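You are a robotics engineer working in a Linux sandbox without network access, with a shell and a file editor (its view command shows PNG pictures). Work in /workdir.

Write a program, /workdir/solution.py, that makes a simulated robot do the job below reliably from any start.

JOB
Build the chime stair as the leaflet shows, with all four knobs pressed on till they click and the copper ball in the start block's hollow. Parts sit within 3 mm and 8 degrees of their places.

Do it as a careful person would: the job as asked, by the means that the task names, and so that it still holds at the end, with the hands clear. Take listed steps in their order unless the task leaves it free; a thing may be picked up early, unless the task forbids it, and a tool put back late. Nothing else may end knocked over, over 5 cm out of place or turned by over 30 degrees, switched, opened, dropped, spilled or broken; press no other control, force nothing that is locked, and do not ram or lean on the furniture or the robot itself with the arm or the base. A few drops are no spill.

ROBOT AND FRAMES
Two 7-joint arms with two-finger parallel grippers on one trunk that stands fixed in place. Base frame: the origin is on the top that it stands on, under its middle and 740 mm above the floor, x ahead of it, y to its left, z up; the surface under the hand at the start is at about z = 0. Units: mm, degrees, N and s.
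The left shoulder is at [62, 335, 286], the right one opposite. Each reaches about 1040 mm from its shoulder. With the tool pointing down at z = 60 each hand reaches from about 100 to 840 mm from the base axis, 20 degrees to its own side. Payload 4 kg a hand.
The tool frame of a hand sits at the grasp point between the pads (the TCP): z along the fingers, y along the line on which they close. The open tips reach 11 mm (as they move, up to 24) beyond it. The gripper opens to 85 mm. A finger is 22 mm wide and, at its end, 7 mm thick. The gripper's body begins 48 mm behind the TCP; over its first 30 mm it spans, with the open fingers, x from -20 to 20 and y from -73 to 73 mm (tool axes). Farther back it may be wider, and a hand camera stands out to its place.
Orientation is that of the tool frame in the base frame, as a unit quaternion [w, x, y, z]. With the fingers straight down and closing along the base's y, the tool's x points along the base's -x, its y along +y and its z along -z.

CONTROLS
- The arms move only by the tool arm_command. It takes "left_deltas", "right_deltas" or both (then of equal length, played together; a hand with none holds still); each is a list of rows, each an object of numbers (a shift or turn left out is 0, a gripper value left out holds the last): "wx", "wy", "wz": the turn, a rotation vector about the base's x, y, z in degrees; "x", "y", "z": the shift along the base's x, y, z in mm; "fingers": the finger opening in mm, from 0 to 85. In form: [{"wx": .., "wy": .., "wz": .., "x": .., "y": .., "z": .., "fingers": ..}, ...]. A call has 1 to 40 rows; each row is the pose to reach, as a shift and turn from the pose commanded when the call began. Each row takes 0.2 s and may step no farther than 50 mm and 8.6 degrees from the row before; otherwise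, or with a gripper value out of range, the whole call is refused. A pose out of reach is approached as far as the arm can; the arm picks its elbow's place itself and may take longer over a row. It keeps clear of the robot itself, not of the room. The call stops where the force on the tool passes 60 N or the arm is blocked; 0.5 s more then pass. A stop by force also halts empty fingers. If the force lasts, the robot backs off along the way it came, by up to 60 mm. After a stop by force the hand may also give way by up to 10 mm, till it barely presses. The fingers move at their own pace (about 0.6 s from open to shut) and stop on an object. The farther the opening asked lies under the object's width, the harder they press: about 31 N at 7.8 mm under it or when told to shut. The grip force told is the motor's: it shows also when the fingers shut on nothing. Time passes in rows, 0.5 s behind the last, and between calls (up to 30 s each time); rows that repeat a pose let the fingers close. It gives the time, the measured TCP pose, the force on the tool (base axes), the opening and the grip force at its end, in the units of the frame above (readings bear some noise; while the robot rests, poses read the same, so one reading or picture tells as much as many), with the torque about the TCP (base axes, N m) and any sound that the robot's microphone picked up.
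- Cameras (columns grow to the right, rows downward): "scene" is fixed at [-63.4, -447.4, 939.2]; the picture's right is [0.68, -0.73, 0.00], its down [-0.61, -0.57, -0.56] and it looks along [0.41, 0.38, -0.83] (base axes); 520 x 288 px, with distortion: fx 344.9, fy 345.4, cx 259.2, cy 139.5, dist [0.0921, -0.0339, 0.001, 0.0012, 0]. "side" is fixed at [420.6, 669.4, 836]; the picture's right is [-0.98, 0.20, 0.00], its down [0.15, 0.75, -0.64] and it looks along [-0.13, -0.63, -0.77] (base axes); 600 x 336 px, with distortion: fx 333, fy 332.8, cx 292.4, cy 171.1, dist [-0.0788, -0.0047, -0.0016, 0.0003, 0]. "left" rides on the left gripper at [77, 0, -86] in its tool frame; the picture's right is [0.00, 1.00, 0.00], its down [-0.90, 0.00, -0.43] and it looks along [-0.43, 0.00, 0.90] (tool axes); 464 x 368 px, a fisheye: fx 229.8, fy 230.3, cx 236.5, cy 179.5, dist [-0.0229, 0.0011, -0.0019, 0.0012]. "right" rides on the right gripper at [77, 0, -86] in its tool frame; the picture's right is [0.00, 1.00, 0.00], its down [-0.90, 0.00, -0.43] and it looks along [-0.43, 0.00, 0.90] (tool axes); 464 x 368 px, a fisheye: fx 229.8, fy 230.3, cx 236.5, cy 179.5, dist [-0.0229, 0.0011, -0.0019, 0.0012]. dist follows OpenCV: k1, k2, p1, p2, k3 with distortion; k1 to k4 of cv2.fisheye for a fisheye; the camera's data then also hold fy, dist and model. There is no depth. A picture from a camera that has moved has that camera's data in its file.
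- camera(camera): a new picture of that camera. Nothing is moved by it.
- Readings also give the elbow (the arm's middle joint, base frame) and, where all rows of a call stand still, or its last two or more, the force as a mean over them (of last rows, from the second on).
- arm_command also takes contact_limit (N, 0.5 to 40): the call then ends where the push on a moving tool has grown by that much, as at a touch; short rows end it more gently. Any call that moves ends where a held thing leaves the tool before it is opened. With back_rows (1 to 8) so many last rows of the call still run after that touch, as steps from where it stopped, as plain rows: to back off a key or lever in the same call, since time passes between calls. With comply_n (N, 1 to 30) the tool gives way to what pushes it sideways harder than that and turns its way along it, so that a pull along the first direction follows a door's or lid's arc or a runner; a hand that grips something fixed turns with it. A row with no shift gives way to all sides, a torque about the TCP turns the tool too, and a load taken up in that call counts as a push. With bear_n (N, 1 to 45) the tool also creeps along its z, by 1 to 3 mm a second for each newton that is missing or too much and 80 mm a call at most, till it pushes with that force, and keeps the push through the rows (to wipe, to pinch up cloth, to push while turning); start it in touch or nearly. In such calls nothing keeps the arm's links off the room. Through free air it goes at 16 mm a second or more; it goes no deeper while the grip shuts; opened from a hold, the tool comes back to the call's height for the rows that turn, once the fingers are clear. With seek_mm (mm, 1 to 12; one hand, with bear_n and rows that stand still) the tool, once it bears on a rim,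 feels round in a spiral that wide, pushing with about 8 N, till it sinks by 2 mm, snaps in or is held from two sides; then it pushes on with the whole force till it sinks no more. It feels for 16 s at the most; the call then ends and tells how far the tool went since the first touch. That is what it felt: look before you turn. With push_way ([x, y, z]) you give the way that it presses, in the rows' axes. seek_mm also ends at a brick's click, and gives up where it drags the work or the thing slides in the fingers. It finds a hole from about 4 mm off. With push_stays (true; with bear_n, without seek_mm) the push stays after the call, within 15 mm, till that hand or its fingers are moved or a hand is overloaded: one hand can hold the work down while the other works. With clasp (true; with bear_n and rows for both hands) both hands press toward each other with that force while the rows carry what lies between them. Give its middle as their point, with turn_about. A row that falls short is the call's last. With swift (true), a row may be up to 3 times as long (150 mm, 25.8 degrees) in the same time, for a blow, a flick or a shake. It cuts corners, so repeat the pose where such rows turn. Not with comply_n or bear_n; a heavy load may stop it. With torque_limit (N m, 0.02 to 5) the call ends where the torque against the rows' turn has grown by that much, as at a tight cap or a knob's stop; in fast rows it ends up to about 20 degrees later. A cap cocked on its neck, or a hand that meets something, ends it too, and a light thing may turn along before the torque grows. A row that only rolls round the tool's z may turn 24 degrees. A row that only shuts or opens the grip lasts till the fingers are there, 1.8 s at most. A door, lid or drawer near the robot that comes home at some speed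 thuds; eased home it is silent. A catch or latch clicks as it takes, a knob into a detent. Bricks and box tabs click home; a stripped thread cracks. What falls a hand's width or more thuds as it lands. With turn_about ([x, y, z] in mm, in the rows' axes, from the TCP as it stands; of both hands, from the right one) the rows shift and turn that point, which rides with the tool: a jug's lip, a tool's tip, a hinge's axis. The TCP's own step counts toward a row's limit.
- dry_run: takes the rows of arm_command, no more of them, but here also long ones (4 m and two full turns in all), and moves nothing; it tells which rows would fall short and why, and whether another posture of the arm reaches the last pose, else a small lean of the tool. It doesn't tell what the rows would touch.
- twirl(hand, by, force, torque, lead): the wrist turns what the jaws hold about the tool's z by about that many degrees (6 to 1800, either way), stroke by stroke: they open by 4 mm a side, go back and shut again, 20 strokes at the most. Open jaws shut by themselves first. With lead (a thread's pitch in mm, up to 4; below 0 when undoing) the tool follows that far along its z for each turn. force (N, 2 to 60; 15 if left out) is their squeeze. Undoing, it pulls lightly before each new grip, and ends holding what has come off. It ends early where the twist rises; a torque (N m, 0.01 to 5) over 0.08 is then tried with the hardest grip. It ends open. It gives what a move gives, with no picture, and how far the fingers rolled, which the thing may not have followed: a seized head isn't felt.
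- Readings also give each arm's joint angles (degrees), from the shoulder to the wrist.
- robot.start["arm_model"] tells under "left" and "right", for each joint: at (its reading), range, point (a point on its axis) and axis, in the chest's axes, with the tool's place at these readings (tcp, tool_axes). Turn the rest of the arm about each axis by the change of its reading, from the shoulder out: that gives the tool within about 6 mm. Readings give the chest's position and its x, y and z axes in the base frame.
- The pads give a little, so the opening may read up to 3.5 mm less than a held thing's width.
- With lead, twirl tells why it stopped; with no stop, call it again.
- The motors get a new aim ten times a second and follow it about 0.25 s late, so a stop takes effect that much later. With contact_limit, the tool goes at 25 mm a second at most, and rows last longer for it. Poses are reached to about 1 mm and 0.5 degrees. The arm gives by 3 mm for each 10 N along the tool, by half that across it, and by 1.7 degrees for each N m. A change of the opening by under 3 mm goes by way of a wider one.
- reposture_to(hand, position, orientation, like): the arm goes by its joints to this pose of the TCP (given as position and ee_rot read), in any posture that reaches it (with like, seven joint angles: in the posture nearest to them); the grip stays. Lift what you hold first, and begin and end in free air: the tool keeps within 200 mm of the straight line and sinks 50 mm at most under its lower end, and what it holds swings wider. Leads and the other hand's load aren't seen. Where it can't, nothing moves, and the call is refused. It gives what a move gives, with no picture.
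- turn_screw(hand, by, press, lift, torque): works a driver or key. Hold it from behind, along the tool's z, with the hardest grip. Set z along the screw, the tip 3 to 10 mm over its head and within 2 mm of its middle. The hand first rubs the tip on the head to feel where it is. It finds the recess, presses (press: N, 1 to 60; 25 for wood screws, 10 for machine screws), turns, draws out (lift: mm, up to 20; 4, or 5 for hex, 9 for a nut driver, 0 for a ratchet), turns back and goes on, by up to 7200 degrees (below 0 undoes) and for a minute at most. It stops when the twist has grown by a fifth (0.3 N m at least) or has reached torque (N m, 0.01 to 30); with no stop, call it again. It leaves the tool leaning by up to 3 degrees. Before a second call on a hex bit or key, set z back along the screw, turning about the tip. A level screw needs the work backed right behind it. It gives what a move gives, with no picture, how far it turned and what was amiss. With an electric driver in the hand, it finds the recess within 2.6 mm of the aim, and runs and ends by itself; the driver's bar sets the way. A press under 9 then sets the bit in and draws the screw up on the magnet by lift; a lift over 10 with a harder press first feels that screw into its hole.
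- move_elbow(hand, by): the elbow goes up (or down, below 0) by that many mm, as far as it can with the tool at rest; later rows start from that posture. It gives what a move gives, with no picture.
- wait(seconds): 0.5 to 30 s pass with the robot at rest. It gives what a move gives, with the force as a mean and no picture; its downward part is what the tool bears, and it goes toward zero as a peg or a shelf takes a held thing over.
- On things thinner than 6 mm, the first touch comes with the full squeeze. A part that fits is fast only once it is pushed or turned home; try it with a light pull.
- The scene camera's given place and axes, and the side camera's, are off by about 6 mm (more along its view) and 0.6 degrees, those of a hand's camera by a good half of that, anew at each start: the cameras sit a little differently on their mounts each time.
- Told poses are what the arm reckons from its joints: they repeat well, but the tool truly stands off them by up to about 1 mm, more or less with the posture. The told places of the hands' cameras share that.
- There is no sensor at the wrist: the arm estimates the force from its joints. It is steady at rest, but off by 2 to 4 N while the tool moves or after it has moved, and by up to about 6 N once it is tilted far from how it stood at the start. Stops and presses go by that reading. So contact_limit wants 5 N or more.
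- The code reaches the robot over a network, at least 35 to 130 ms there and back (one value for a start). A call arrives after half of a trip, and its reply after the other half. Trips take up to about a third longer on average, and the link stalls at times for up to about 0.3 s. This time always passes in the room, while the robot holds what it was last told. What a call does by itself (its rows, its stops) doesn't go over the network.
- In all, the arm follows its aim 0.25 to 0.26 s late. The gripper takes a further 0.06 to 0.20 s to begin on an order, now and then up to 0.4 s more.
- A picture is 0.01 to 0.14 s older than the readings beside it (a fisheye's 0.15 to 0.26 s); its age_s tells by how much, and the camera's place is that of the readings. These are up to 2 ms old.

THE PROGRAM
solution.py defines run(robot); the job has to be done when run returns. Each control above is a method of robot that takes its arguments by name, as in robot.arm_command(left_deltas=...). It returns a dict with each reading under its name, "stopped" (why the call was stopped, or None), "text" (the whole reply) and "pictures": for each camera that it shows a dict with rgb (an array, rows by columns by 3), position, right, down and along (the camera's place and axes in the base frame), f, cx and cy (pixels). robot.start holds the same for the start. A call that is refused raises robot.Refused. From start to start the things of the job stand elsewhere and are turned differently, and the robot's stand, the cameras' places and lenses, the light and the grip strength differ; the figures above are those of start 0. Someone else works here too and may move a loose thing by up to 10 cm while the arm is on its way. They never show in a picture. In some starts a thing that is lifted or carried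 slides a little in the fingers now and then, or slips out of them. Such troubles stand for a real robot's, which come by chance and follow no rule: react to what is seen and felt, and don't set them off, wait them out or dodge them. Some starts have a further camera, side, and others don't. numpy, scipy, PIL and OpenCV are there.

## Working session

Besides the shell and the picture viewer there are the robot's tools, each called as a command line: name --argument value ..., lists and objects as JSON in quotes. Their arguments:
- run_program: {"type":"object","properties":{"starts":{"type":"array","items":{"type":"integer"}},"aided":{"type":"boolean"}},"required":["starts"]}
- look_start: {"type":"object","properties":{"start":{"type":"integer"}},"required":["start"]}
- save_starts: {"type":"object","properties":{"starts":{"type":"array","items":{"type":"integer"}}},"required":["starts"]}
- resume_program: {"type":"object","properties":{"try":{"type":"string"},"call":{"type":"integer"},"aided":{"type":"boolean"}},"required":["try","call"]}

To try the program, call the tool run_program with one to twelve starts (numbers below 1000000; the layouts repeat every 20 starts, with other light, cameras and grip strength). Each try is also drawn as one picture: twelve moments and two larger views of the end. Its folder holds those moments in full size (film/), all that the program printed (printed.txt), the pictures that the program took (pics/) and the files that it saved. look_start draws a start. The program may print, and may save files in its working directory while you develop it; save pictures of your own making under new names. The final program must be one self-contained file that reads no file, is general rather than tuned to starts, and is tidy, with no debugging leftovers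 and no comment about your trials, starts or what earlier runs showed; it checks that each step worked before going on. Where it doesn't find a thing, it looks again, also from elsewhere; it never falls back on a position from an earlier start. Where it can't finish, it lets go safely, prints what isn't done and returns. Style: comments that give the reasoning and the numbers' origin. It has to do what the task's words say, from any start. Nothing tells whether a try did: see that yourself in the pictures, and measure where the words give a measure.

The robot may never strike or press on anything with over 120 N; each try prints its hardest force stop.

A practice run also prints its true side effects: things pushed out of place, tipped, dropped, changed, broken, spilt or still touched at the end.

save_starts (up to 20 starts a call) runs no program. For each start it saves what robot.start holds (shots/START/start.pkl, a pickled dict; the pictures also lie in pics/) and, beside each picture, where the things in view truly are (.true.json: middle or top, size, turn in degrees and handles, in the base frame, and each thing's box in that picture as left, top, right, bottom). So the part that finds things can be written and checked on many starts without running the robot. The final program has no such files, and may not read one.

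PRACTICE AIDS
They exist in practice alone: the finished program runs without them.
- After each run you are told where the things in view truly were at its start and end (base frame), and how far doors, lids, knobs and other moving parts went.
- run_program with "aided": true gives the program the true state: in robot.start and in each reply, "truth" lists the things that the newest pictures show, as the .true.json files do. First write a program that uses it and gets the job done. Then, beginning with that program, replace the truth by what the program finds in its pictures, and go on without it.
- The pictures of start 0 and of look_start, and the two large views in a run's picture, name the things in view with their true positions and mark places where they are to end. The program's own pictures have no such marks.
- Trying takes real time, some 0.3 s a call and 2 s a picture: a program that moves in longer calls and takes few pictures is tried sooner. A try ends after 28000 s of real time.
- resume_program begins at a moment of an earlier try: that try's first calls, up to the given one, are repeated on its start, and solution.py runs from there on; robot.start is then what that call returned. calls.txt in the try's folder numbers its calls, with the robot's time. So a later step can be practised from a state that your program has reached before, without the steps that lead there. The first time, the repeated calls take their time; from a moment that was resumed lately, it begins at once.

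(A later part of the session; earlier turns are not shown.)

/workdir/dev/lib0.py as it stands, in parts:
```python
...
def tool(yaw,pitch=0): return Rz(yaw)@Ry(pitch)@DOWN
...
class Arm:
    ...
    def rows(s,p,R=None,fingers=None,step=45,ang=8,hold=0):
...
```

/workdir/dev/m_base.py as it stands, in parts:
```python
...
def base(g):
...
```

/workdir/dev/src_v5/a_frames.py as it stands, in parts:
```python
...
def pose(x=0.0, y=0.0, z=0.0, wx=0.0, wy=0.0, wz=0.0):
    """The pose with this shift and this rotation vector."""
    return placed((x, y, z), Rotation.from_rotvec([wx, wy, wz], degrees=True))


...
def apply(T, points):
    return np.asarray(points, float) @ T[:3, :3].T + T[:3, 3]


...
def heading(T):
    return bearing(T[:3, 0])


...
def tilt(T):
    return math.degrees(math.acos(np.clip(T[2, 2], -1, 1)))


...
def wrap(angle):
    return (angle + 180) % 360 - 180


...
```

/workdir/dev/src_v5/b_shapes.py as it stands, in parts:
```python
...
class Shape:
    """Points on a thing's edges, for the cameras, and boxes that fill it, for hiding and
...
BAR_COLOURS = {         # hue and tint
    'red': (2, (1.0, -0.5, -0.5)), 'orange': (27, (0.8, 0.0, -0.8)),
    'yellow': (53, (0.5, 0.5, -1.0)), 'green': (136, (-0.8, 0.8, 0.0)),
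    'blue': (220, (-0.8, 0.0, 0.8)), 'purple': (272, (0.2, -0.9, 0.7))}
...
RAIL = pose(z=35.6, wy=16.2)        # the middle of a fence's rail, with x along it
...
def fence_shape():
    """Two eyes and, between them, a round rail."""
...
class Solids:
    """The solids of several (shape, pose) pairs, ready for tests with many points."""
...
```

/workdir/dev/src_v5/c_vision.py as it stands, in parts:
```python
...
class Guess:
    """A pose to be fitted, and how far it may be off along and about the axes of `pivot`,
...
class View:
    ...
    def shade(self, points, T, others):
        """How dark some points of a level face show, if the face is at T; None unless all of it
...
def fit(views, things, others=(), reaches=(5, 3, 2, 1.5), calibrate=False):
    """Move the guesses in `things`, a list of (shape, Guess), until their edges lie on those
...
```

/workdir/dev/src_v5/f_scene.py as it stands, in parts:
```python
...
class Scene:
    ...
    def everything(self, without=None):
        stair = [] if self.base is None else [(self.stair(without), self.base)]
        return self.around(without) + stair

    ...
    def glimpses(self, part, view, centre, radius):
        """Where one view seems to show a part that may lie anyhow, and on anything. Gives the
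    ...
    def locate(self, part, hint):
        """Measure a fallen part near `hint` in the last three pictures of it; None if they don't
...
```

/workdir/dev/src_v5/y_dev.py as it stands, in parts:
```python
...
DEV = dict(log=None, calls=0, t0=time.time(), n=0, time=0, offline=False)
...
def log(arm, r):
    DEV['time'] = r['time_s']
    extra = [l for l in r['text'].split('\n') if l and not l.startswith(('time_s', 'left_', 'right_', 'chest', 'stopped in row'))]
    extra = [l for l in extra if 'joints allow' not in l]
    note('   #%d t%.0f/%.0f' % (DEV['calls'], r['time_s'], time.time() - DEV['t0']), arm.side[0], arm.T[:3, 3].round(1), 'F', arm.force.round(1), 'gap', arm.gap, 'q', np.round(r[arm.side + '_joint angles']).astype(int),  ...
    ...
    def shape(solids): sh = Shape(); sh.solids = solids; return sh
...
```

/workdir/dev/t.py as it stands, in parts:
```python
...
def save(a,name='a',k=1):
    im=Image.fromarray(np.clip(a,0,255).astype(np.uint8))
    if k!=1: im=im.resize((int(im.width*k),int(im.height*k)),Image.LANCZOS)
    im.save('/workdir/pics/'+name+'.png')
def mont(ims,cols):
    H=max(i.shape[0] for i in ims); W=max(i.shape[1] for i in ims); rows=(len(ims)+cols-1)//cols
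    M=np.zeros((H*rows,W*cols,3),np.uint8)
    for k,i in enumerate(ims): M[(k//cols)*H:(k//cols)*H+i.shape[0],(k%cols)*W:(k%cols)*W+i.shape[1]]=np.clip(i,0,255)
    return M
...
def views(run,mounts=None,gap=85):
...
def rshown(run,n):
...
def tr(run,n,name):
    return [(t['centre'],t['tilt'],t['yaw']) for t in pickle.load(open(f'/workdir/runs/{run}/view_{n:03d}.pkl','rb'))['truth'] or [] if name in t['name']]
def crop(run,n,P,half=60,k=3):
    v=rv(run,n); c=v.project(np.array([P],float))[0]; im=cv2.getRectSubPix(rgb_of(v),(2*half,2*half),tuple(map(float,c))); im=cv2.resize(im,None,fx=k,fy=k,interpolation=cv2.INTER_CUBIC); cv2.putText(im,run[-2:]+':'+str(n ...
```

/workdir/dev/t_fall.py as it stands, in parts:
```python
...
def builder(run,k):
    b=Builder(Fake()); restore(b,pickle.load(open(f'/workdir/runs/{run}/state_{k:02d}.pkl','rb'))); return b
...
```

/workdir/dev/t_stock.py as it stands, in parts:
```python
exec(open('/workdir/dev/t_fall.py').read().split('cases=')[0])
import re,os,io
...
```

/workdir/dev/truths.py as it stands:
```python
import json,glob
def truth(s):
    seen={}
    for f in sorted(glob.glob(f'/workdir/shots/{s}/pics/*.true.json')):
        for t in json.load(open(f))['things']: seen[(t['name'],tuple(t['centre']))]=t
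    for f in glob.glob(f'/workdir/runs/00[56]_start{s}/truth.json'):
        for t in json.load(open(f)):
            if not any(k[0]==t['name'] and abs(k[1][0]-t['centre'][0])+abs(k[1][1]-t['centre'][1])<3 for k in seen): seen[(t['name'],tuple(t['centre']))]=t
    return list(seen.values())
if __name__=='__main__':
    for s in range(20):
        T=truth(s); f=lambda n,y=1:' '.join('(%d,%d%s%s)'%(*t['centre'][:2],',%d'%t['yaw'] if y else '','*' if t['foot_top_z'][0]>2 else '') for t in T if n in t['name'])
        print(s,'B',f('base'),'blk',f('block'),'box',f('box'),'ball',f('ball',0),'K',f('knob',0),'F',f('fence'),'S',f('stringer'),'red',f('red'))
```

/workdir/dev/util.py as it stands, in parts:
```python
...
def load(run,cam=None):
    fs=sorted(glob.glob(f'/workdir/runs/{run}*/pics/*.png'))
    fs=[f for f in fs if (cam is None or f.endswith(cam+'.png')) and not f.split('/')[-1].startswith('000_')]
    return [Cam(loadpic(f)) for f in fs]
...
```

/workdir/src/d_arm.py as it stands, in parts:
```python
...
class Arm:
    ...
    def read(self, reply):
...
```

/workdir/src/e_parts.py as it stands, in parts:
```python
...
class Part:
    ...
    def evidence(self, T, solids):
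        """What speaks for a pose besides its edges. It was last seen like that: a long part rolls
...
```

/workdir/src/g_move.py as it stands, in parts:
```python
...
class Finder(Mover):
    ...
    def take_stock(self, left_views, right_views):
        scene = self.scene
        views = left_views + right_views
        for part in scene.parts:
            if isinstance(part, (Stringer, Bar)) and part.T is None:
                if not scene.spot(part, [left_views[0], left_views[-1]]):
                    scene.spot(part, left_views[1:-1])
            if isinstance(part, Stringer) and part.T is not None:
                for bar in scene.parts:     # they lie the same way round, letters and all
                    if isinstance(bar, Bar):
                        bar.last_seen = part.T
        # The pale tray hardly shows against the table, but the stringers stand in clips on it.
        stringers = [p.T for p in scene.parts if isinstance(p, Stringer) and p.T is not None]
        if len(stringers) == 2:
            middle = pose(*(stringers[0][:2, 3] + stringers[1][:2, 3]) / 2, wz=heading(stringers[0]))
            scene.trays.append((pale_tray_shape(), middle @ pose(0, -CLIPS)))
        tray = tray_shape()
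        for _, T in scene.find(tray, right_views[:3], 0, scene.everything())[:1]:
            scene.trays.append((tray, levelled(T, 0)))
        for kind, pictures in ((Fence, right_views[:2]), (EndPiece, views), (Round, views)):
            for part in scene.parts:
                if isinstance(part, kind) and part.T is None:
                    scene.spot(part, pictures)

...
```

```bash
cd /workdir; cat dev/t.py dev/t_fall.py dev/key.sh dev/ed.py; ls dev runs | head -150
```

```text
import sys,glob,json,time,pickle; sys.path.insert(0,'/workdir/dev')
for f in sorted(glob.glob('/workdir/src/[a-y]_*.py')): exec(compile(open(f).read(),f,'exec'))
CONFIG={}
from PIL import Image
from truths import truth
np.set_printoptions(suppress=True,linewidth=180,precision=2)
def loadpic(f):
    d=json.load(open(f[:-4]+'.json')); d['rgb']=np.array(Image.open(f).convert('RGB')); return d
def save(a,name='a',k=1):
    im=Image.fromarray(np.clip(a,0,255).astype(np.uint8))
    if k!=1: im=im.resize((int(im.width*k),int(im.height*k)),Image.LANCZOS)
    im.save('/workdir/pics/'+name+'.png')
def mont(ims,cols):
    H=max(i.shape[0] for i in ims); W=max(i.shape[1] for i in ims); rows=(len(ims)+cols-1)//cols
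    M=np.zeros((H*rows,W*cols,3),np.uint8)
    for k,i in enumerate(ims): M[(k//cols)*H:(k//cols)*H+i.shape[0],(k%cols)*W:(k%cols)*W+i.shape[1]]=np.clip(i,0,255)
    return M
def toolpose(rep,side):
    q=rep[side+'_ee_rot']; T=np.eye(4); T[:3,:3]=Rotation.from_quat([*q[1:],q[0]]).as_matrix(); T[:3,3]=rep[side+'_position']; return T
def views(run,mounts=None,gap=85):
    import re,os
    fs=[f for f in sorted(glob.glob(f'/workdir/runs/{run}/pics/*.png')) if not f.split('/')[-1].startswith('000_') and f.endswith(('left.png','right.png'))]
    mounts=mounts or {s:Guess(np.eye(4),[4]*3+[.5]*3) for s in ('left','right')}; out=[]; P=[]
    if run[:3] in ('005','006'):
        num=lambda t:np.array([float(x) for x in t.split()])
        for l in open(f'/workdir/runs/{run}/log.txt'):
            m=re.match(r'(.) (post|to \[(.*?)\]) err \[(.*?)\]',l)
            if m: P.append((num(m[3]) if m[3] else np.array([370,230 if m[1]=='l' else -230,260]))+num(m[4]))
        P=[P[k] for k in [0,1,2,3,4,5,6,8,10,11,12,13,15]]
    for i,f in enumerate(fs):
        p=loadpic(f); s=f.split('_')[-1][:-4]; A=np.array([p['right'],p['down'],p['along']]).T
        v=View(p,P[i] if P else p['position']-A@CAMERA[:3,:3].T@CAMERA[:3,3],mounts[s],gap); v.side=s; v.file=f; out.append(v)
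    return out
def calviews(s):
    cal=pickle.load(open('/workdir/dev/cal.pkl','rb'))[s]
    return views(SURVEY[s] if s else '003_start0',{k:Guess(cal[i],[.3]*3+[.05]*3) for i,k in enumerate(('left','right'))}),cal
def rgb_of(v): return np.sqrt(v.light*255).round().astype(np.uint8)
def overlay(v,placed,k=3,pad=12,reach=1.5,others=(),crop=True,mask=False):
    pts=[]
    for i,(sh,T) in enumerate(placed):
        P,n,o,w=v.find_edges(sh,T,Solids([*others,*placed[:i],*placed[i+1:]]),reach); pts+=list(zip(v.project(P),o,w))
    uv=np.array([p[0] for p in pts]).reshape(-1,2)
    lo,hi=(np.clip(uv.min(0)-pad,0,[463,367]).astype(int),np.clip(uv.max(0)+pad,0,[464,368]).astype(int)) if crop and len(uv) else (np.array([0,0]),np.array([464,368]))
    im=rgb_of(v)
    if mask: im[(cv2.morphologyEx(v.free,cv2.MORPH_GRADIENT,np.ones((2,2),np.uint8))>0)]=(255,255,0)
    if k<0: k=-k/max(hi-lo)
    im=cv2.resize(im[lo[1]:hi[1],lo[0]:hi[0]],None,fx=k,fy=k,interpolation=cv2.INTER_CUBIC)
    for p,o,w in pts: cv2.circle(im,tuple(np.round((p-lo+.5)*k-.5).astype(int).tolist()),1,(0,0,255) if w<.25 else (0,255,255) if abs(o)<.7 else (255,0,0),-1)
    return im
def grid(v,T,u0,u1,v0,v1,k=6,tick=10):
    u,w=np.meshgrid(np.arange(u0,u1,1/k),np.arange(v1,v0,-1/k)); im=v.sample(rgb_of(v),v.project(apply(T,np.dstack([u,w,0*u]))),cv2.INTER_CUBIC); ov=im.copy()
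    for a in range(int(np.ceil(u0/tick))*tick,int(u1)+1,tick): cv2.line(ov,(int((a-u0)*k),0),(int((a-u0)*k),9999),(0,255,255)); cv2.putText(im,str(a),(int((a-u0)*k)+1,10),0,.35,(255,0,0))
    for a in range(int(np.ceil(v0/tick))*tick,int(v1)+1,tick): cv2.line(ov,(0,int((v1-a)*k)),(9999,int((v1-a)*k)),(0,255,255)); cv2.putText(im,str(a),(1,int((v1-a)*k)-2),0,.35,(255,0,0))
    return (im*.8+ov*.2).astype(np.uint8)
SURVEY={int(r.split('start')[1]):r.split('/')[-1] for r in glob.glob('/workdir/runs/00[56]_*')}
def rv(run,n):
    d=pickle.load(open(f'/workdir/runs/{run}/view_{n:03d}.pkl','rb')); v=View(d['picture'],d['tcp'],Guess(d['mount'],[.3]*3+[.05]*3),d['gap']); v.side=d['side']; v.number=n; return v
def rshown(run,n):
    d=pickle.load(open(f'/workdir/runs/{run}/shown_{n:03d}.pkl','rb')); out=[]
    for key in ('placed','others'):
        L=[]
        for e,so,r,c,T in d[key]:
            s=Sphere(r,COPPER) if r else Shape(convex=c); s.solids=so
            if e is not None: s.edges=e
            L.append((s,T))
        out.append(L)
    return out
def show(run,ns,cols=2,k=1.4,crop=False,raw=False):
    import os; ims=[]
    for n in ns:
        v=rv(run,n)
        if not raw and os.path.exists(f'/workdir/runs/{run}/shown_{n:03d}.pkl'):
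            P,O=rshown(run,n); im=overlay(v,P,k=k,others=O,crop=crop)
        else: im=cv2.resize(rgb_of(v),None,fx=abs(k) if k>0 else 1,fy=abs(k) if k>0 else 1,interpolation=cv2.INTER_CUBIC)
        cv2.putText(im,str(n),(4,16),0,.6,(255,0,255),2); ims.append(im)
    save(mont(ims,cols))
def tr(run,n,name):
    return [(t['centre'],t['tilt'],t['yaw']) for t in pickle.load(open(f'/workdir/runs/{run}/view_{n:03d}.pkl','rb'))['truth'] or [] if name in t['name']]
def crop(run,n,P,half=60,k=3):
    v=rv(run,n); c=v.project(np.array([P],float))[0]; im=cv2.getRectSubPix(rgb_of(v),(2*half,2*half),tuple(map(float,c))); im=cv2.resize(im,None,fx=k,fy=k,interpolation=cv2.INTER_CUBIC); cv2.putText(im,run[-2:]+':'+str(n),(4,16),0,.6,(255,0,255),2); return im
exec(open('/workdir/dev/t.py').read())
from drops import drops
class Fake:
    def __init__(s): s.start=pickle.load(open('/workdir/shots/0/start.pkl','rb'))
def builder(run,k):
    b=Builder(Fake()); restore(b,pickle.load(open(f'/workdir/runs/{run}/state_{k:02d}.pkl','rb'))); return b
cases=[(d['run'],0,d['k'],d['views'],d['truth']) for d in drops()]
cases+=[('011_start23',8,8,[61,62],None),('011_start30',8,8,[57,58],None),('011_start25',12,12,[80,79],None),('011_start28',2,2,[24,25],None),('011_start23',6,6,[44,45],None)]
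if __name__=='__main__':
  ims=[]; DEV['offline']=True
  if 'v' in sys.argv: DEV['log']=sys.stdout
  for i,(run,st,k,ns,t) in enumerate(cases):
    if [a for a in sys.argv[1:] if a.isdigit()] and str(i) not in sys.argv: continue
    b=builder(run,st); sc=b.scene; p=sc.parts[k]; V=[rv(run,n) for n in ns]; t0=time.time()
    if p.faces and p.mark is None:
        n=ns[0]-(1 if run[:3]=='012' else 2); p.mark=rv(run,n).shade(p.spots,rshown(run,n)[0][0][1]@p.faces[0],Solids([]))
    p.last_seen=p.T; p.T=None
    G=sc.glimpses(p,V[0],V[0].tool[:2,3],240); out='%d %s %s glimpses %s'%(i,run,p.name,[round(float(g[0]),2) for g in G[:3]]); T=G[0][1]
    for n in range(2,len(V)+1):
        p.views=V[:n]; T=sc.locate(p,T)
        if T is None: out+=' LOST'; break
        out+=' -> %s tilt %.0f'%(apply(T,p.shape.middle).round(),tilt(T))
    print(out,t and (t['centre'],t['tilt']),'%.0fs'%(time.time()-t0),flush=True)
    if T is not None: ims.append(overlay(V[-1],[(p.shape,T)],k=-210,others=sc.everything(p)))
  save(mont(ims,6))
# key.sh RUN PART [lines] [width]: key lines of one part's section
awk -v k="$2" '/^=====/{on=($2==k)} on' /workdir/runs/$1/log.txt | grep "TROUBLE\|DROP\|^plan\|^locate\|^sight\|^glimpses\|=====\|GAVE\|^in hand\|^line_up\|^descended\|^felt\|^inspect\|   view\|STOP\|^stair else\|Trace" | sed 's/(10, 10, 10, 6, 6, 6)/ANY/; s/(4, 4, 0.5, 0.15, 0.15, 4)/STD/; s/array//g; s/  */ /g; s/\[ /[/g; s/ \]/]/g; s/q \[[^]]*\]//; s/the force on the tool changed by as much as was asked/LIMIT/' | awk '/^ view/{printf "v%s ",$2; next} {print}' | cut -c1-${4:-170} | head -${3:-60}
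def sub(p,a,b,c=1):
    p='/workdir/src/'+p; s=open(p).read(); assert a in s,(p,a[:80]); open(p,'w').write(s.replace(a,b,c))
def between(p,a,z,b):
    p='/workdir/src/'+p; s=open(p).read(); i=s.index(a); j=s.index(z,i) if z else len(s); open(p,'w').write(s[:i]+b+s[j:])
dev:
brief.py
build.py
cal.pkl
drops.py
ed.py
edgefit.py
falls1.pkl
falls2.pkl
falls3.pkl
fit0.py
he003.npy
key.sh
kin0.py
lg.py
lib0.py
lint.py
m_base.py
m_parts.py
pl.sh
src_v1
src_v2
src_v3
src_v3pre
src_v4
src_v5
t.py
t1.py
t_bars.py
t_detect.py
t_drop.py
t_fall.py
t_insp.py
t_line.py
t_mark.py
t_plan.py
t_recover.py
t_route.py
t_stock.py
t_survey.py
truths.py
util.py
v_drop.py
x_drop.py
x_fall.py

runs:
002_start0
003_start0
004_start0
005_start1
005_start2
005_start3
005_start4
006_start10
006_start13
006_start16
006_start17
006_start18
006_start19
006_start5
006_start7
006_start8
006_start9
007_start0
007_start10
007_start4
007_start8
008_start1
008_start3
008_start6
008_start9
009_start6
010_start9
011_start20
011_start21
011_start22
011_start23
011_start24
011_start25
011_start26
011_start27
011_start28
011_start29
011_start30
011_start31
012_start12
012_start14
012_start15
012_start17
012_start18
012_start19
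013_start40
013_start41
013_start42
013_start43
013_start44
013_start45
014_start51
014_start52
014_start53
014_start54
014_start55
014_start56
014_start57
014_start58
014_start59
014_start62
014_start63
014_start68
015_start60
015_start61
015_start64
015_start65
015_start66
015_start67
015_start69
015_start70
015_start72
015_start73
015_start74
015_start75
```

```bash
cd /workdir; export OMP_NUM_THREADS=1 OPENBLAS_NUM_THREADS=1; cat > dev/falls15.py <<'E'
exec(open('/workdir/dev/t_fall.py').read().split("cases=")[0])
import re
NAMES=['stringer']*2+[c+' bar' for c in reversed(BAR_COLOURS)]+['block','box','ball','fence','fence']+['knob']*4
def fallcases(batch):
    out=[]
    for d in sorted(glob.glob(f'/workdir/runs/{batch}_*')):
        run=d.split('/')[-1]; cur=None
        for ln,l in enumerate(open(d+'/log.txt')):
            if l.startswith('DROP'):
                k=int(l.split()[1]); cur=dict(run=run,k=k,at=np.array([float(x) for x in l[l.index('[')+1:l.index(']')].split()]),views=[],line=ln,loc=[],troubles=0,open=True,ok=None); out.append(cur)
            elif cur is None: continue
            elif l.startswith('   view') and cur['open']: cur['views'].append(int(l.split()[1]))
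            elif l.startswith('locate') and cur['open']: cur['loc'].append(l.strip())
            elif l.startswith('plan'): cur['open']=False
            elif l.startswith('TROUBLE'): cur['troubles']+=1
            elif l.startswith('GAVE'): cur['ok']=False; cur=None
            elif l.startswith('====='): cur['ok']=True; cur=None
    return out
if __name__=='__main__':
    for i,c in enumerate(fallcases(sys.argv[1])):
        T=[t for t in tr(c['run'],c['views'][0],NAMES[c['k']].split()[0])]
        T=sorted(T,key=lambda t:norm(np.array(t[0])[:2]-c['at'][:2]))[:1]
        print(i,c['run'][-2:],c['k'],NAMES[c['k']],c['at'][:3].round(),'views',c['views'][0],len(c['views']),'truth',T and (np.round(T[0][0]).astype(int).tolist(),round(T[0][1])),'tr',c['troubles']-1,c['ok'])
E
python3 dev/falls15.py 015; python3 - <<'E'
import pickle
d=pickle.load(open('/workdir/runs/015_start67/view_060.pkl','rb'))
for t in d['truth'][:30]: print(t)
E
```

```text
0 60 0 stringer [332. 184.  42.] views 17 2 truth ([380, 185, 24], 91) tr 0 True
1 61 2 purple bar [203.  44.  99.] views 26 2 truth ([200, 42, 14], 12) tr 0 True
2 61 3 blue bar [174. 105.  42.] views 35 2 truth ([175, 105, 3], 0) tr 1 True
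3 61 5 yellow bar [325.  64. 113.] views 50 2 truth ([326, 98, 25], 0) tr 0 True
4 61 11 fence [321. -32.  88.] views 89 2 truth ([321, -30, 73], 3) tr 0 True
5 61 13 knob [359.  60. 142.] views 106 5 truth ([357, 61, 94], 0) tr 12 False
6 64 10 ball [125. -92.  20.] views 64 2 truth ([122, -89, 6], 88) tr 0 True
7 64 11 fence [ 418. -384.   72.] views 73 2 truth ([392, -378, 13], 17) tr 1 True
8 64 12 fence [ 444. -151.   86.] views 83 2 truth ([440, -144, 9], 17) tr 5 True
9 64 14 knob [ 335. -397.   24.] views 101 2 truth ([335, -394, 11], 0) tr 0 True
10 64 15 knob [ 356. -316.   59.] views 112 2 truth ([355, -312, 11], 0) tr 0 True
11 64 16 knob [ 364. -261.   90.] views 120 2 truth ([365, -257, 7], 0) tr 0 None
12 65 0 stringer [375. 101.  59.] views 14 2 truth ([375, 97, 46], 6) tr 0 True
13 65 3 blue bar [284. -10. 120.] views 36 2 truth ([284, -14, 87], 0) tr 0 True
14 65 6 orange bar [277.   2. 113.] views 55 2 truth ([277, -3, 83], 43) tr 0 True
15 65 9 box [409. -26.  72.] views 78 2 truth ([434, -32, 25], 0) tr 0 True
16 65 11 fence [ 283. -128.   83.] views 96 3 truth ([267, -168, 49], 86) tr 13 False
17 66 0 stringer [330. 114.  42.] views 14 5 truth ([330, 122, 54], 9) tr 0 True
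18 66 4 green bar [245. 240.  46.] views 41 2 truth ([246, 231, 16], 0) tr 0 True
19 66 7 red bar [343.  66. 113.] views 63 2 truth ([344, 63, 25], 0) tr 1 True
20 66 8 block [287.  61. 112.] views 74 2 truth ([289, 61, 75], 0) tr 0 True
21 66 9 box [ 522. -304.  160.] views 83 2 truth ([518, -308, 25], 0) tr 0 True
22 66 16 knob [ 310. -282.   48.] views 120 2 truth ([315, -284, 11], 0) tr 0 None
23 67 2 purple bar [284. 213.  48.] views 27 2 truth ([281, 209, 21], 0) tr 0 True
24 67 7 red bar [317. 213.  41.] views 56 2 truth ([319, 210, 16], 0) tr 0 True
25 67 13 knob [456. -70. 141.] views 96 2 truth ([456, -70, 29], 0) tr 6 True
26 67 14 knob [ 423. -185.  118.] views 114 2 truth ([425, -182, 7], 0) tr 0 True
27 67 15 knob [ 215. -164.   30.] views 122 2 truth ([442, -46, 122], 0) tr 0 True
28 69 0 stringer [274. 190.  42.] views 17 3 truth ([276, 238, 10], 84) tr 0 True
29 69 2 purple bar [263. 211.  93.] views 53 2 truth ([265, 212, 19], 9) tr 0 True
30 69 3 blue bar [285. 246.  68.] views 65 2 truth ([283, 241, 3], 180) tr 0 True
31 69 9 box [417. 105.  51.] views 120 2 truth ([413, 112, 25], 0) tr 0 True
32 69 11 fence [307. -91.  58.] views 137 3 truth ([314, -79, 14], 88) tr 2 True
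33 69 15 knob [ 368. -166.   34.] views 165 2 truth ([366, -165, 11], 0) tr 0 True
34 70 1 stringer [382. 212.  42.] views 19 7 truth ([383, 212, 60], 0) tr 0 True
35 70 4 green bar [336. 249. 112.] views 43 2 truth ([338, 248, 86], 4) tr 0 True
36 70 9 box [271. -58.  40.] views 72 2 truth ([275, -60, 29], 0) tr 0 True
37 70 13 knob [481. 171.  64.] views 119 2 truth ([480, 172, 7], 0) tr 0 True
38 70 14 knob [321. 258. 148.] views 127 3 truth ([321, 296, 122], 0) tr 11 False
39 70 16 knob [ 330. -179.   26.] views 152 2 truth ([331, -180, 11], 0) tr 0 None
40 72 1 stringer [377.   7.  42.] views 19 14 truth ([370, 4, 60], 0) tr 0 True
41 72 6 orange bar [407. 252.  41.] views 62 2 truth ([409, 250, 16], 3) tr 0 True
42 72 7 red bar [394. 103. 118.] views 71 2 truth ([443, 87, 25], 180) tr 0 True
43 72 14 knob [ 312. -107.   20.] views 125 3 truth ([423, 59, 122], 0) tr 0 True
44 72 16 knob [267. -42.  84.] views 160 4 truth ([429, 28, 122], 0) tr 8 False
45 73 0 stringer [309. 158.  42.] views 15 3 truth ([289, 119, 9], 106) tr 0 True
46 74 3 blue bar [273. 130.  89.] views 28 2 truth ([268, 108, 3], 0) tr 0 True
47 74 4 green bar [249.  -4.  97.] views 40 2 truth ([252, -4, 60], 7) tr 0 True
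48 74 5 yellow bar [304.  97. 107.] views 51 2 truth ([301, 96, 3], 0) tr 0 True
49 74 7 red bar [351. 114. 100.] views 68 2 truth ([346, 112, 11], 7) tr 0 True
50 74 11 fence [282. -21.  92.] views 94 2 truth ([275, -31, 73], 86) tr 13 False
51 75 1 stringer [404. 353.  41.] views 26 2 truth ([404, 357, 51], 7) tr 0 True
52 75 5 yellow bar [263. 220. 104.] views 50 2 truth ([261, 217, 15], 13) tr 3 True
53 75 11 fence [243.  74.  87.] views 90 2 truth ([240, 75, 72], 4) tr 1 True
54 75 12 fence [294. -80.  38.] views 101 2 truth ([303, -60, 14], 167) tr 6 True
55 75 13 knob [178.  -3. 100.] views 141 2 truth ([178, 6, 7], 0) tr 0 True
56 75 14 knob [150.  48. 135.] views 149 3 truth ([132, 122, 122], 0) tr 0 True
{'name': 'chime stair base', 'centre': [345.0, -26.0, 11.0], 'size': [270.0, 150.0, 22.0], 'yaw': 177.0, 'tilt': 0, 'foot_top_z': [0.0, 22.0]}
{'name': 'stepped stringer', 'centre': [343.0, -61.0, 54.0], 'size': [162.0, 12.0, 76.0], 'yaw': 172.0, 'tilt': 0, 'foot_top_z': [16.0, 92.0]}
{'name': 'stepped stringer', 'centre': [347.0, 9.0, 54.0], 'size': [162.0, 12.0, 76.0], 'yaw': -178.0, 'tilt': 0, 'foot_top_z': [16.0, 92.0]}
{'name': 'start block', 'centre': [393.0, -163.0, 53.0], 'size': [44.0, 50.0, 106.0], 'yaw': 162.0, 'tilt': 0, 'foot_top_z': [0.0, 107.0]}
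{'name': 'end box', 'centre': [163.0, -324.0, 25.0], 'size': [42.0, 50.0, 50.0], 'yaw': -67.0, 'tilt': 0, 'foot_top_z': [0.0, 50.0]}
{'name': 'red chime bar', 'centre': [412.0, -29.0, 114.0], 'size': [22.0, 150.0, 5.0], 'yaw': 177.0, 'tilt': 0, 'foot_top_z': [111.0, 117.0]}
{'name': 'orange chime bar', 'centre': [386.0, -28.0, 77.0], 'size': [22.0, 142.0, 5.0], 'yaw': 177.0, 'tilt': 0, 'foot_top_z': [74.0, 79.0]}
{'name': 'yellow chime bar', 'centre': [359.0, -27.0, 69.0], 'size': [22.0, 134.0, 5.0], 'yaw': 177.0, 'tilt': 0, 'foot_top_z': [66.0, 71.0]}
{'name': 'green chime bar', 'centre': [331.0, -26.0, 61.0], 'size': [22.0, 122.0, 5.0], 'yaw': 177.0, 'tilt': 0, 'foot_top_z': [58.0, 63.0]}
{'name': 'blue chime bar', 'centre': [304.0, -23.0, 53.0], 'size': [22.0, 116.0, 5.0], 'yaw': 178.0, 'tilt': 0, 'foot_top_z': [50.0, 55.0]}
{'name': 'purple chime bar', 'centre': [278.0, -23.0, 45.0], 'size': [22.0, 106.0, 5.0], 'yaw': 177.0, 'tilt': 0, 'foot_top_z': [42.0, 47.0]}
{'name': 'sloping fence', 'centre': [427.0, -360.0, 46.0], 'size': [211.0, 15.0, 71.0], 'yaw': -90.0, 'tilt': 0, 'foot_top_z': [10.0, 81.0]}
{'name': 'sloping fence', 'centre': [481.0, -360.0, 46.0], 'size': [211.0, 15.0, 71.0], 'yaw': -90.0, 'tilt': 0, 'foot_top_z': [10.0, 81.0]}
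{'name': 'push-on knob', 'centre': [453.0, -166.0, 7.0], 'size': [15.0, 15.0, 13.0], 'yaw': 84.0, 'tilt': 0, 'foot_top_z': [0.0, 13.0]}
{'name': 'push-on knob', 'centre': [582.0, -295.0, 7.0], 'size': [15.0, 15.0, 13.0], 'yaw': 92.0, 'tilt': 0, 'foot_top_z': [0.0, 13.0]}
{'name': 'chime stair leaflet', 'centre': [629.0, -22.0, 133.0], 'size': [420.0, 193.0, 265.0], 'yaw': -90.0, 'tilt': 0, 'foot_top_z': [0.0, 265.0]}
```

```bash
cd /workdir; export OMP_NUM_THREADS=1 OPENBLAS_NUM_THREADS=1; bash dev/key.sh 015_start65 11 46 190; echo; bash dev/key.sh 015_start74 11 24 190
```

```text
===== 11 fence call 610 t 1240.3
plan fence right 1.1 [-13.44 -0. 50.24 0. 180. 0.] (180, 0, 14) None
v94 sight fence 0.88 [-0.07 0.11 0.02 -0. -0.05 -0.26] [377.85 -359.57 10.68 0.04 0.03 -90.44]
v95 sight fence 0.87 [0.2 0.03 -0.08 -0. -0.09 -0.02] [377.88 -359.78 10.6 -0.03 -0.04 -90.46]
DROP 11 [283.39 -128.4 83.18 0.09 -0.04 -89.92]
TROUBLE fence dropped on purpose
v96 glimpses [((0.87), ([266., -166., 48.])), ((0.87), ([266., -166., 50.])), ((0.86), ([266., -163., 49.])), ((0.79), ([256., -172., 12.])), ((0.69), ([266., -163., 47.]))]
v97 locate fence 0.8 [266.71 -166.93 50.67] 83 ANY
v98 locate fence 0.81 [266.69 -166.85 50.86] 81 STD
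plan fence left 8.8 [-73.97 18.4 57.09 90.72 22.38 -3.05] (3, 180, 0, 0) meeting [372.43 -66.26 184.71 44.59 4.89 21.69] None
v99 locate fence 0.76 [266.62 -166.66 51.17] 81 ANY
sight fence 1.0 [-0.55 -1.69 0.31 -3.77 0.37 0.79] [299.79 -176.6 43.57 59.65 -67.51 -95.67]
v100 locate fence 0.81 [266.72 -167.88 51.94] 75 ANY
sight fence 1.0 [-12.34 34.99 33.48 -38.77 116.36 -131.2] [277.99 -163.47 86.58 -116.59 -120.98 23.14]
TROUBLE fence it lies otherwise than it seemed
plan fence right 8.7 [-49.15 -0. 30.75 -0. 3.46 0.] (6, 180, 0, 0) meeting [460. -35.48 208.93 -68. 68. 70.09] None
v101 locate fence 0.88 [266.23 -164.82 47.58] 84 ANY
sight fence 1.0 [-19.82 -7.86 12.91 -50.9 -23.81 -170.97] [267.4 -184.33 77.99 -109.29 114.84 32.17]
TROUBLE fence it lies otherwise than it seemed
plan fence left 8.6 [-79.24 -0. 39.49 -0. 29.02 0.] (0, 180, 0, 0) meeting [460. -55.63 141.1 58.48 58.48 -75.54] None
v102 locate fence 0.86 [266.66 -165.6 49.32] 84 ANY
sight fence 1.0 [0.32 -4.96 67.43 -3.84 -176.84 -11.29] [269.64 -151.96 18.68 16.81 -23.98 86.14]
TROUBLE fence it lies otherwise than it seemed
plan fence left 5.0 [13.1 -2.05 62.06 42.99 -149.14 -15.45] None [175.67 -186.16 18.68 16.81 -23.98 86.14] DRAG [-93.97 -34.2]
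v103 locate fence 0.86 [266.77 -165.86 49.71] 83 ANY
sight fence 1.0 [-10.18 -33.6 31.28 -38.61 -115.85 -132.21] [300.25 -176.61 44.49 61.12 -72.26 -92.62]
TROUBLE fence it lies otherwise than it seemed
plan fence right 9.0 [66.96 18.55 16.15 28.15 -124.08 121.03] (39, 0, 0, 0) meeting [375.71 -24.49 124.66 8.12 65.64 161.67] None
v104 locate fence 0.74 [266.76 -166.21 50.24] 82 STD
sight fence 1.0 [0.46 1.21 71.16 -0.09 -179.84 0.07] [233.09 -156.01 55.9 88.72 56.01 58.7]
TROUBLE fence it lies otherwise than it seemed
plan fence left 9.0 [73.27 18.55 14.31 6.18 -112.68 115.54] (39, 0, 0, 0) meeting [454.51 206.51 127.04 49.92 -11.1 45.31] None
v105 locate fence 0.76 [266.51 -166.6 51.03] 98 STD
sight fence 1.0 [0.44 0.47 70.95 -0.02 -179.89 -0.02] [300.27 -176.66 46.13 61.3 -72.02 -92.48]
TROUBLE fence it lies otherwise than it seemed
plan fence left 10.1 [44.85 18.55 22.57 28.25 -124.13 121.05] (33, 0, 0, 0) meeting [461.97 -150.59 190.22 52.8 -21.56 33.72] None
v106 locate fence 0.75 [265.29 -170.24 37.86] 89 ANY
sight fence 1.0 [1.56 -10.3 70.07 5.46 179.15 14.5] [232.59 -155.71 45.98 83.22 47.58 64.]
TROUBLE fence it lies otherwise than it seemed
plan fence left 14.1 [-63.05 16.52 43.99 55.69 -10.64 -22.58] (2, 180, -15, 0) meeting [373.43 -58.7 134.6 63.83 8.16 8.16] None
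v107 locate fence 0.89 [266.14 -167.04 47.25] 89 STD
sight fence 1.0 [0.57 1.1 71.06 -0.16 179.83 -0.01] [299.86 -178.55 48.1 69.63 -79.58 -90.77]
TROUBLE fence it lies otherwise than it seemed
plan fence left 9.5 [41.66 15.95 13.91 37.66 -88.93 149.46] (32, 0, 0, 0) meeting [451.27 209.39 192.1 59.64 6.74 18.33] None
v108 locate fence 0.82 [266.26 -167.22 47.78] 91 STD
sight fence 1.0 [0.28 0.31 71.14 0.13 179.95 -0.03] [232.57 -155.47 47.45 83.43 47.31 63.95]

===== 11 fence call 590 t 1113.4
plan fence right 0.7 [-13.44 -0. 50.24 0. 180. 0.] (180, 0, 14) None
v92 sight fence 0.88 [0.19 -0.47 0.14 -0.01 -0.07 -0.19] [426.98 -359.65 10.16 -0.04 -0.08 -89.89]
v93 sight fence 0.87 [0.08 0.29 0.14 -0.02 -0.09 0.02] [427.27 -359.74 10.3 -0.14 -0.13 -89.87]
DROP 11 [281.66 -21.38 91.52 0.22 -0. -176.22]
TROUBLE fence dropped on purpose
v94 glimpses [((0.66), ([271., -34., 85.])), ((0.66), ([270., -31., 73.])), ((0.63), ([266., -35., 89.])), ((0.6), ([282., -32., 81.])), ((0.6), ([284., -32., 86.]))]
v95 locate fence 0.7 [273.33 -31.41 77.02] 78 ANY
plan fence right 9.3 [64.66 17.96 16.82 -36.73 126.61 -121.18] (39, 0, 0, 0) meeting [292.42 155.98 64.99 14.11 64.24 157.35] None
v96 locate fence 0.74 [274. -31.72 77.71] 73 ANY
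sight fence 1.0 [-0.42 1.66 71.31 1.29 -179.88 5.19] [280.52 1.13 91.33 108.44 -21.11 2.29]
TROUBLE fence it lies otherwise than it seemed
plan fence left 9.3 [73.08 15.55 5.02 57.41 -1.3 -17.46] (38, 180, 0, 0) meeting [456.81 211.17 133.32 61.86 3.95 3.95] None
v97 locate fence 0.65 [276.48 -31.23 77.8] 88 ANY
sight fence 1.0 [-0.48 3.98 70.48 3.53 -179.31 15.26] [268.31 -65.12 70.22 -2.43 103.31 122.16]
TROUBLE fence it lies otherwise than it seemed
plan fence left 9.1 [-75.32 18.04 57.48 -36.05 126.99 -121.76] (3, 0, 0, 0) meeting [454.25 -155.53 124.94 45.24 2.47 19.14] None
v98 locate fence 0.79 [275.4 -31.17 75.85] 97 ANY
sight fence 1.0 [-18.68 4.47 5.58 50.04 -14.68 172.11] [285.71 -64.86 80.09 -93. -27.22 1.11]
TROUBLE fence it lies otherwise than it seemed
plan fence left 8.7 [75.34 -18.03 13.71 -86.28 -0.5 25.59] (39, 0, 0, 0) meeting [454.26 26.1 126.63 26.78 -61.49 144.98] None
v99 locate fence 0.83 [275.26 -31.17 75.69] 97 STD
sight fence 1.0 [-0.11 0.14 71.25 0.03 -179.92 -0.02] [264.91 2.73 71.37 -1.3 105.71 -114.43]
TROUBLE fence it lies otherwise than it seemed
```

```bash
cd /workdir; export OMP_NUM_THREADS=1 OPENBLAS_NUM_THREADS=1; python3 - <<'E'
exec(open('dev/t.py').read())
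ims=[crop('015_start65',n,(266,-167,49),110,1.9) for n in (96,97,101)]+[crop('015_start74',n,(275,-31,73),110,1.9) for n in (94,95,98)]
save(mont(ims,3))
for r,n in (('015_start65',97),('015_start74',95)): print(tr(r,n,'fence'))
E
```

```text
[([267.0, -168.0, 49.0], 86, -109.0), ([431.0, -360.0, 46.0], 0, -90.0)]
[([275.0, -31.0, 73.0], 86, -161.0), ([481.0, -360.0, 46.0], 0, -90.0)]
```

View /workdir/pics/a.png

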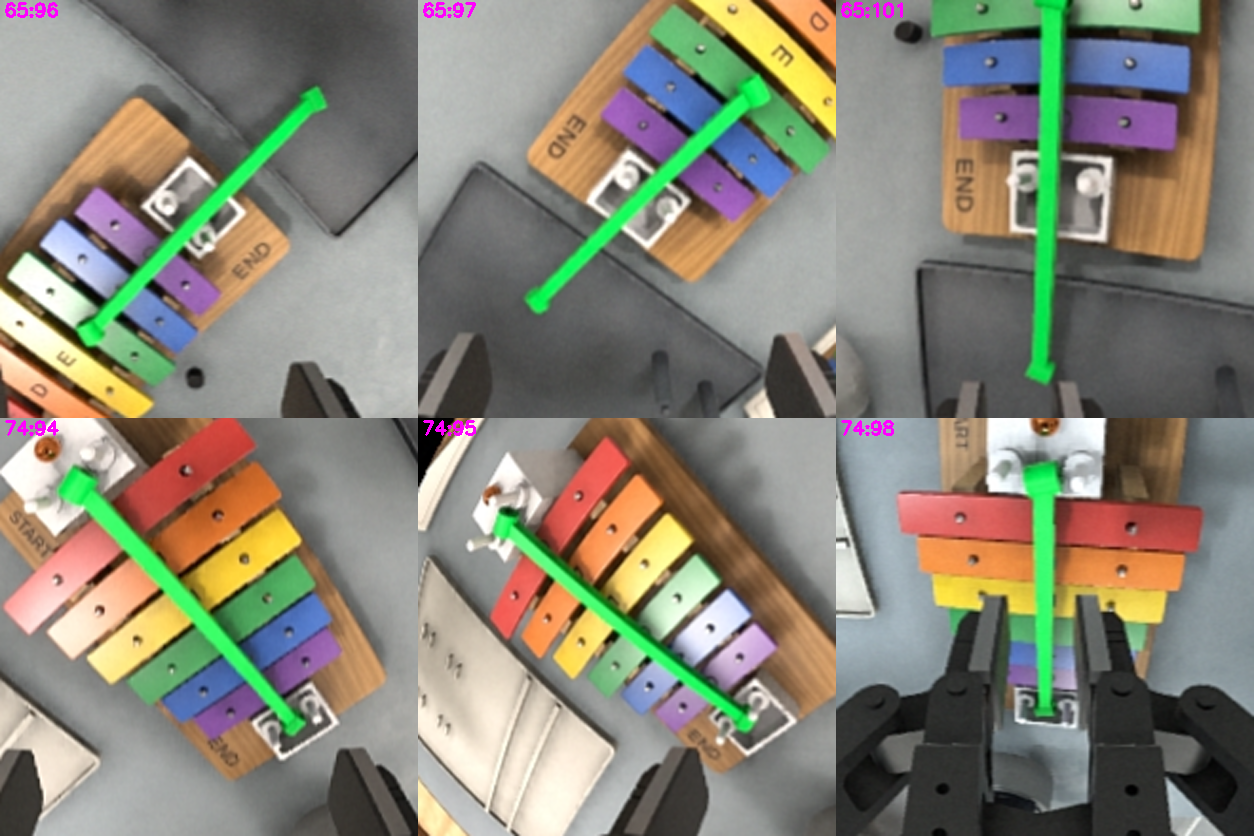

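```bash
cd /workdir; export OMP_NUM_THREADS=1 OPENBLAS_NUM_THREADS=1; cat > dev/t_loc.py <<'E'
# t_loc.py KIND[,KIND] [v] [ids]: replay episodes (part lying still) of aided fall runs against the truth
exec(open('/workdir/dev/falls15.py').read().split("if __name__")[0])
def episodes(batches):
    out=[]
    for d in sorted(sum([glob.glob(f'/workdir/runs/{b}_*') for b in batches],[])):
        run=d.split('/')[-1]; k=None; n=None; cur=None; at=None
        for l in open(d+'/log.txt'):
            if l.startswith('====='): k=int(l.split()[1]); cur=None; at=None
            elif l.startswith('DROP'): at=np.array([float(x) for x in l[l.index('[')+1:l.index(']')].split()]); first=True; last=at[:3]
            elif l.startswith('   view'): n=int(l.split()[1])
            elif l.startswith(('locate','glimpses')) and at is not None:
                ts=tr(run,n,NAMES[k].split()[0]); seated=[t for t in ts if k in(13,14,15,16) and t[0][2] in (122,65,64,121) and t[1]==0]
                ts=[t for t in ts if t not in seated]
                if k in (1,12):     # leave out the twin that is built in
                    b=builder(run,k); c=apply(b.scene.base@b.scene.parts[k-1].seat,b.scene.parts[k-1].shape.middle); ts=[t for t in ts if norm(np.array(t[0])-c)>6]
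                if k in (0,11):
                    b=builder(run,k); p=b.scene.parts[k+1]; c=apply(p.T,p.shape.middle); ts=[t for t in ts if norm(np.array(t[0])-c)>6] or ts
                if not ts or k>14: continue
                t=min(ts,key=lambda t:norm(np.array(t[0])-last)); last=np.array(t[0])
                if cur and norm(np.array(cur['truth'][0])-t[0])<2.5 and abs(cur['truth'][1]-t[1])<4:
                    if n not in cur['views']: cur['views'].append(n)
                else:
                    cur=dict(run=run,k=k,views=[n],truth=t,at=at,first=first); out.append(cur); first=False
    return out
try: EP=pickle.load(open('/workdir/dev/episodes.pkl','rb'))
except Exception: EP=episodes(['015']); pickle.dump(EP,open('/workdir/dev/episodes.pkl','wb'))
def setup(e):
    run,k=e['run'],e['k']; b=builder(run,k); sc=b.scene; p=sc.parts[k]
    if isinstance(p,Bar):
        n=int([l for l in open(f'/workdir/runs/{run}/log.txt').read().split(f'===== {k} ')[1].split('DROP')[0].split('\n') if l.startswith('   view')][-1].split()[1])
        p.mark=rv(run,n).shade(p.spots,rshown(run,n)[0][0][1]@p.faces[0],Solids([]))
    p.takes=[(b.left,None,p.T)]; p.last_seen=pose(*e['at']); p.T=None; p.strayed=True
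    return b,sc,p
def verdict(p,T,t):
    if T is None: return 'LOST'
    d=norm(apply(T,p.shape.middle)-t[0]); dt=abs(tilt(T)-t[1]); dy=abs(wrap(heading(T)-t[2]))
    if isinstance(p,Fence) and dy>90: dt=abs(180-tilt(T)-t[1]); dy=180-dy
    if not p.shape.period or tilt(T)>60 and abs(T[2,0])>.8: dy=0
    if isinstance(p,Ball): dt=0
    return ('ok ' if d<4 and dt<16 and dy<12 else 'BAD ')+'%.1f/%.0f/%.0f'%(d,dt,dy)
if __name__=='__main__':
    DEV['offline']=True; ids=[int(a) for a in sys.argv[2:] if a.isdigit()]
    if 'v' in sys.argv: DEV['log']=sys.stdout
    for i,e in enumerate(EP):
        if ids and i not in ids or not ids and not any(s in NAMES[e['k']] for s in sys.argv[1].split(',')): continue
        b,sc,p=setup(e); V=[rv(e['run'],n) for n in e['views'][:5]]; t0=time.time(); t=e['truth']
        if 'list' in sys.argv: print(i,e['run'][-2:],p.name,e['views'],t); continue
        G=sc.glimpses(p,V[0],*((V[0].tool[:2,3],240) if e['first'] else (np.array(t[0]),45)))
        near=[j for j,g in enumerate(G) if norm((apply(g[1],p.shape.middle)-t[0])[:2])<25]
        out='%d %s %s v%d %s rank %s/%.2f:'%(i,e['run'][-2:],p.name,e['views'][0],(np.round(t[0]).astype(int).tolist(),t[1]),near[0] if near else None,G[near[0]][0] if near else 0)
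        if near:
            T=G[near[0]][1]
            if not e['first'] and p.shape.long is not None: p.last_seen=pose(*t[0],wz=t[2])@pose(wx=t[1]*(60<t[1]<120))
            for n in range(min(2,len(V)),len(V)+1):
                p.views=V[:n]; R=sc.locate(p,T); out+=' | '+verdict(p,R,t)
                if R is not None: T=p.last_seen=R
        print(out,'%.0fs'%(time.time()-t0),flush=True)
E
python3 dev/t_loc.py fence list; time python3 dev/t_loc.py fence
```

```text
5 61 fence [89, 90, 91, 92] ([321.0, -30.0, 73.0], 3, -91.0)
9 64 fence [73, 74, 75, 76, 77] ([392.0, -378.0, 13.0], 17, -79.0)
10 64 fence [83, 84, 85, 86, 87, 88, 89, 90, 91] ([440.0, -144.0, 9.0], 17, -84.0)
19 65 fence [96, 97, 98, 99, 100, 101, 102, 103, 104, 105, 106, 107, 108, 109, 110, 111, 112] ([267.0, -168.0, 49.0], 86, -109.0)
39 69 fence [137, 138, 139, 140, 141, 142, 143, 144] ([314.0, -79.0, 14.0], 88, -159.0)
58 74 fence [94, 95, 96, 97, 98, 99, 100, 101, 102, 103, 104, 105, 106, 107, 108] ([275.0, -31.0, 73.0], 86, -161.0)
61 75 fence [90, 91, 92, 93, 94, 95] ([240.0, 75.0, 72.0], 4, -22.0)
62 75 fence [101, 102, 103, 104, 105, 106, 116, 117, 118, 119] ([303.0, -60.0, 14.0], 167, -49.0)
63 75 fence [129, 130, 131, 132, 133] ([300.0, -62.0, 14.0], 167, -51.0)
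5 61 fence v89 ([321, -30, 73], 3) rank 0/0.74: | BAD 5.5/11/4 | BAD 5.3/10/4 | BAD 5.3/10/4 14s
9 64 fence v73 ([392, -378, 13], 17) rank 0/0.85: | ok 2.2/2/1 | ok 2.4/0/2 | ok 2.7/0/2 | ok 2.6/0/2 16s
10 64 fence v83 ([440, -144, 9], 17) rank 0/0.87: | ok 2.8/5/2 | ok 2.6/5/2 | ok 2.4/5/2 | ok 0.8/1/2 14s
19 65 fence v96 ([267, -168, 49], 86) rank 0/0.87: | ok 2.8/5/0 | ok 2.0/5/0 | ok 2.7/9/0 | BAD 4.5/67/22 15s
39 69 fence v137 ([314, -79, 14], 88) rank 0/0.82: | ok 1.7/9/0 | ok 2.3/4/0 | ok 2.3/4/0 | BAD 3.0/73/18 16s
58 74 fence v94 ([275, -31, 73], 86) rank 0/0.66: | BAD 6.2/13/33 | BAD 6.0/16/33 | BAD 4.2/6/33 | ok 2.9/3/0 16s
61 75 fence v90 ([240, 75, 72], 4) rank 0/0.86: | ok 3.1/1/0 | ok 1.1/0/0 | ok 1.6/0/0 | ok 0.9/0/0 17s
62 75 fence v101 ([303, -60, 14], 167) rank 0/0.90: | ok 3.3/0/1 | ok 2.9/0/0 | BAD 3.4/147/2 | BAD 4.6/151/1 16s
63 75 fence v129 ([300, -62, 14], 167) rank 0/0.82: | BAD 4.3/148/1 | ok 0.4/0/0 | ok 0.4/0/0 | ok 0.3/0/0 13s
real	2m20.282s
user	2m18.412s
sys	0m0.429s
```

```bash
cd /workdir; export OMP_NUM_THREADS=1 OPENBLAS_NUM_THREADS=1; cat > /tmp/roll.py <<'E'
exec(open('/workdir/dev/t_loc.py').read().split("if __name__")[0])
DEV['offline']=True
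eyes=Shape(); full=fence_shape(); eyes.edges=full.edges[np.abs(full.edges[:,0])>90.5]; eyes.solids=full.solids
print(len(eyes.edges),len(full.edges))
for i in (5,10,19,39,58,62,63):
    e=EP[i]; b,sc,p=setup(e); V=[rv(e['run'],n) for n in e['views'][:5]]; t=e['truth']
    G=sc.glimpses(p,V[0],np.array(t[0]),45); T=G[0][1]; others=sc.everything(p)
    for n in (2,4,5):
        if n>len(V): continue
        p.views=V[:n]; T=sc.locate(p,T); views=p.views[-3:]; rows=[]
        for roll in range(0,360,20):
            S=T@RAIL@pose(wx=roll)@inv(RAIL); g=Guess(S,(3,3,3,3,2,2),RAIL); s,=fit(views,[(full,g)],others,reaches=(4,2.5,1.5))
            s2,=fit(views,[(eyes,Guess(g.T,[.01]*6))],others,reaches=(1.5,))
            rows.append((s,s2,p.evidence(g.T,Solids(others)),verdict(p,g.T,t)[:2]=='ok' or float(verdict(p,g.T,t).split('/')[1])<11 and float(verdict(p,g.T,t).split('/')[2])<8))
        print(i,n,'all ',' '.join('%3d%s'%(100*r[0],'*' if r[3] else ' ') for r in rows))
        print(i,n,'eyes',' '.join('%3d '%(100*r[1]) for r in rows))
        print(i,n,'mark',' '.join('%3d '%(100*r[2]) for r in rows))
E
time python3 /tmp/roll.py
```

```text
Traceback (most recent call last):
  File "/tmp/roll.py", line 1, in <module>
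    exec(open('/workdir/dev/t_loc.py').read().split("if __name__")[0])
    ~~~~^^^^^^^^^^^^^^^^^^^^^^^^^^^^^^^^^^^^^^^^^^^^^^^^^^^^^^^^^^^^^^
  File "<string>", line 2
    exec(open('/workdir/dev/falls15.py').read().split("
                                                      ^
SyntaxError: unterminated string literal (detected at line 2)

real	0m0.038s
user	0m0.036s
sys	0m0.000s
```

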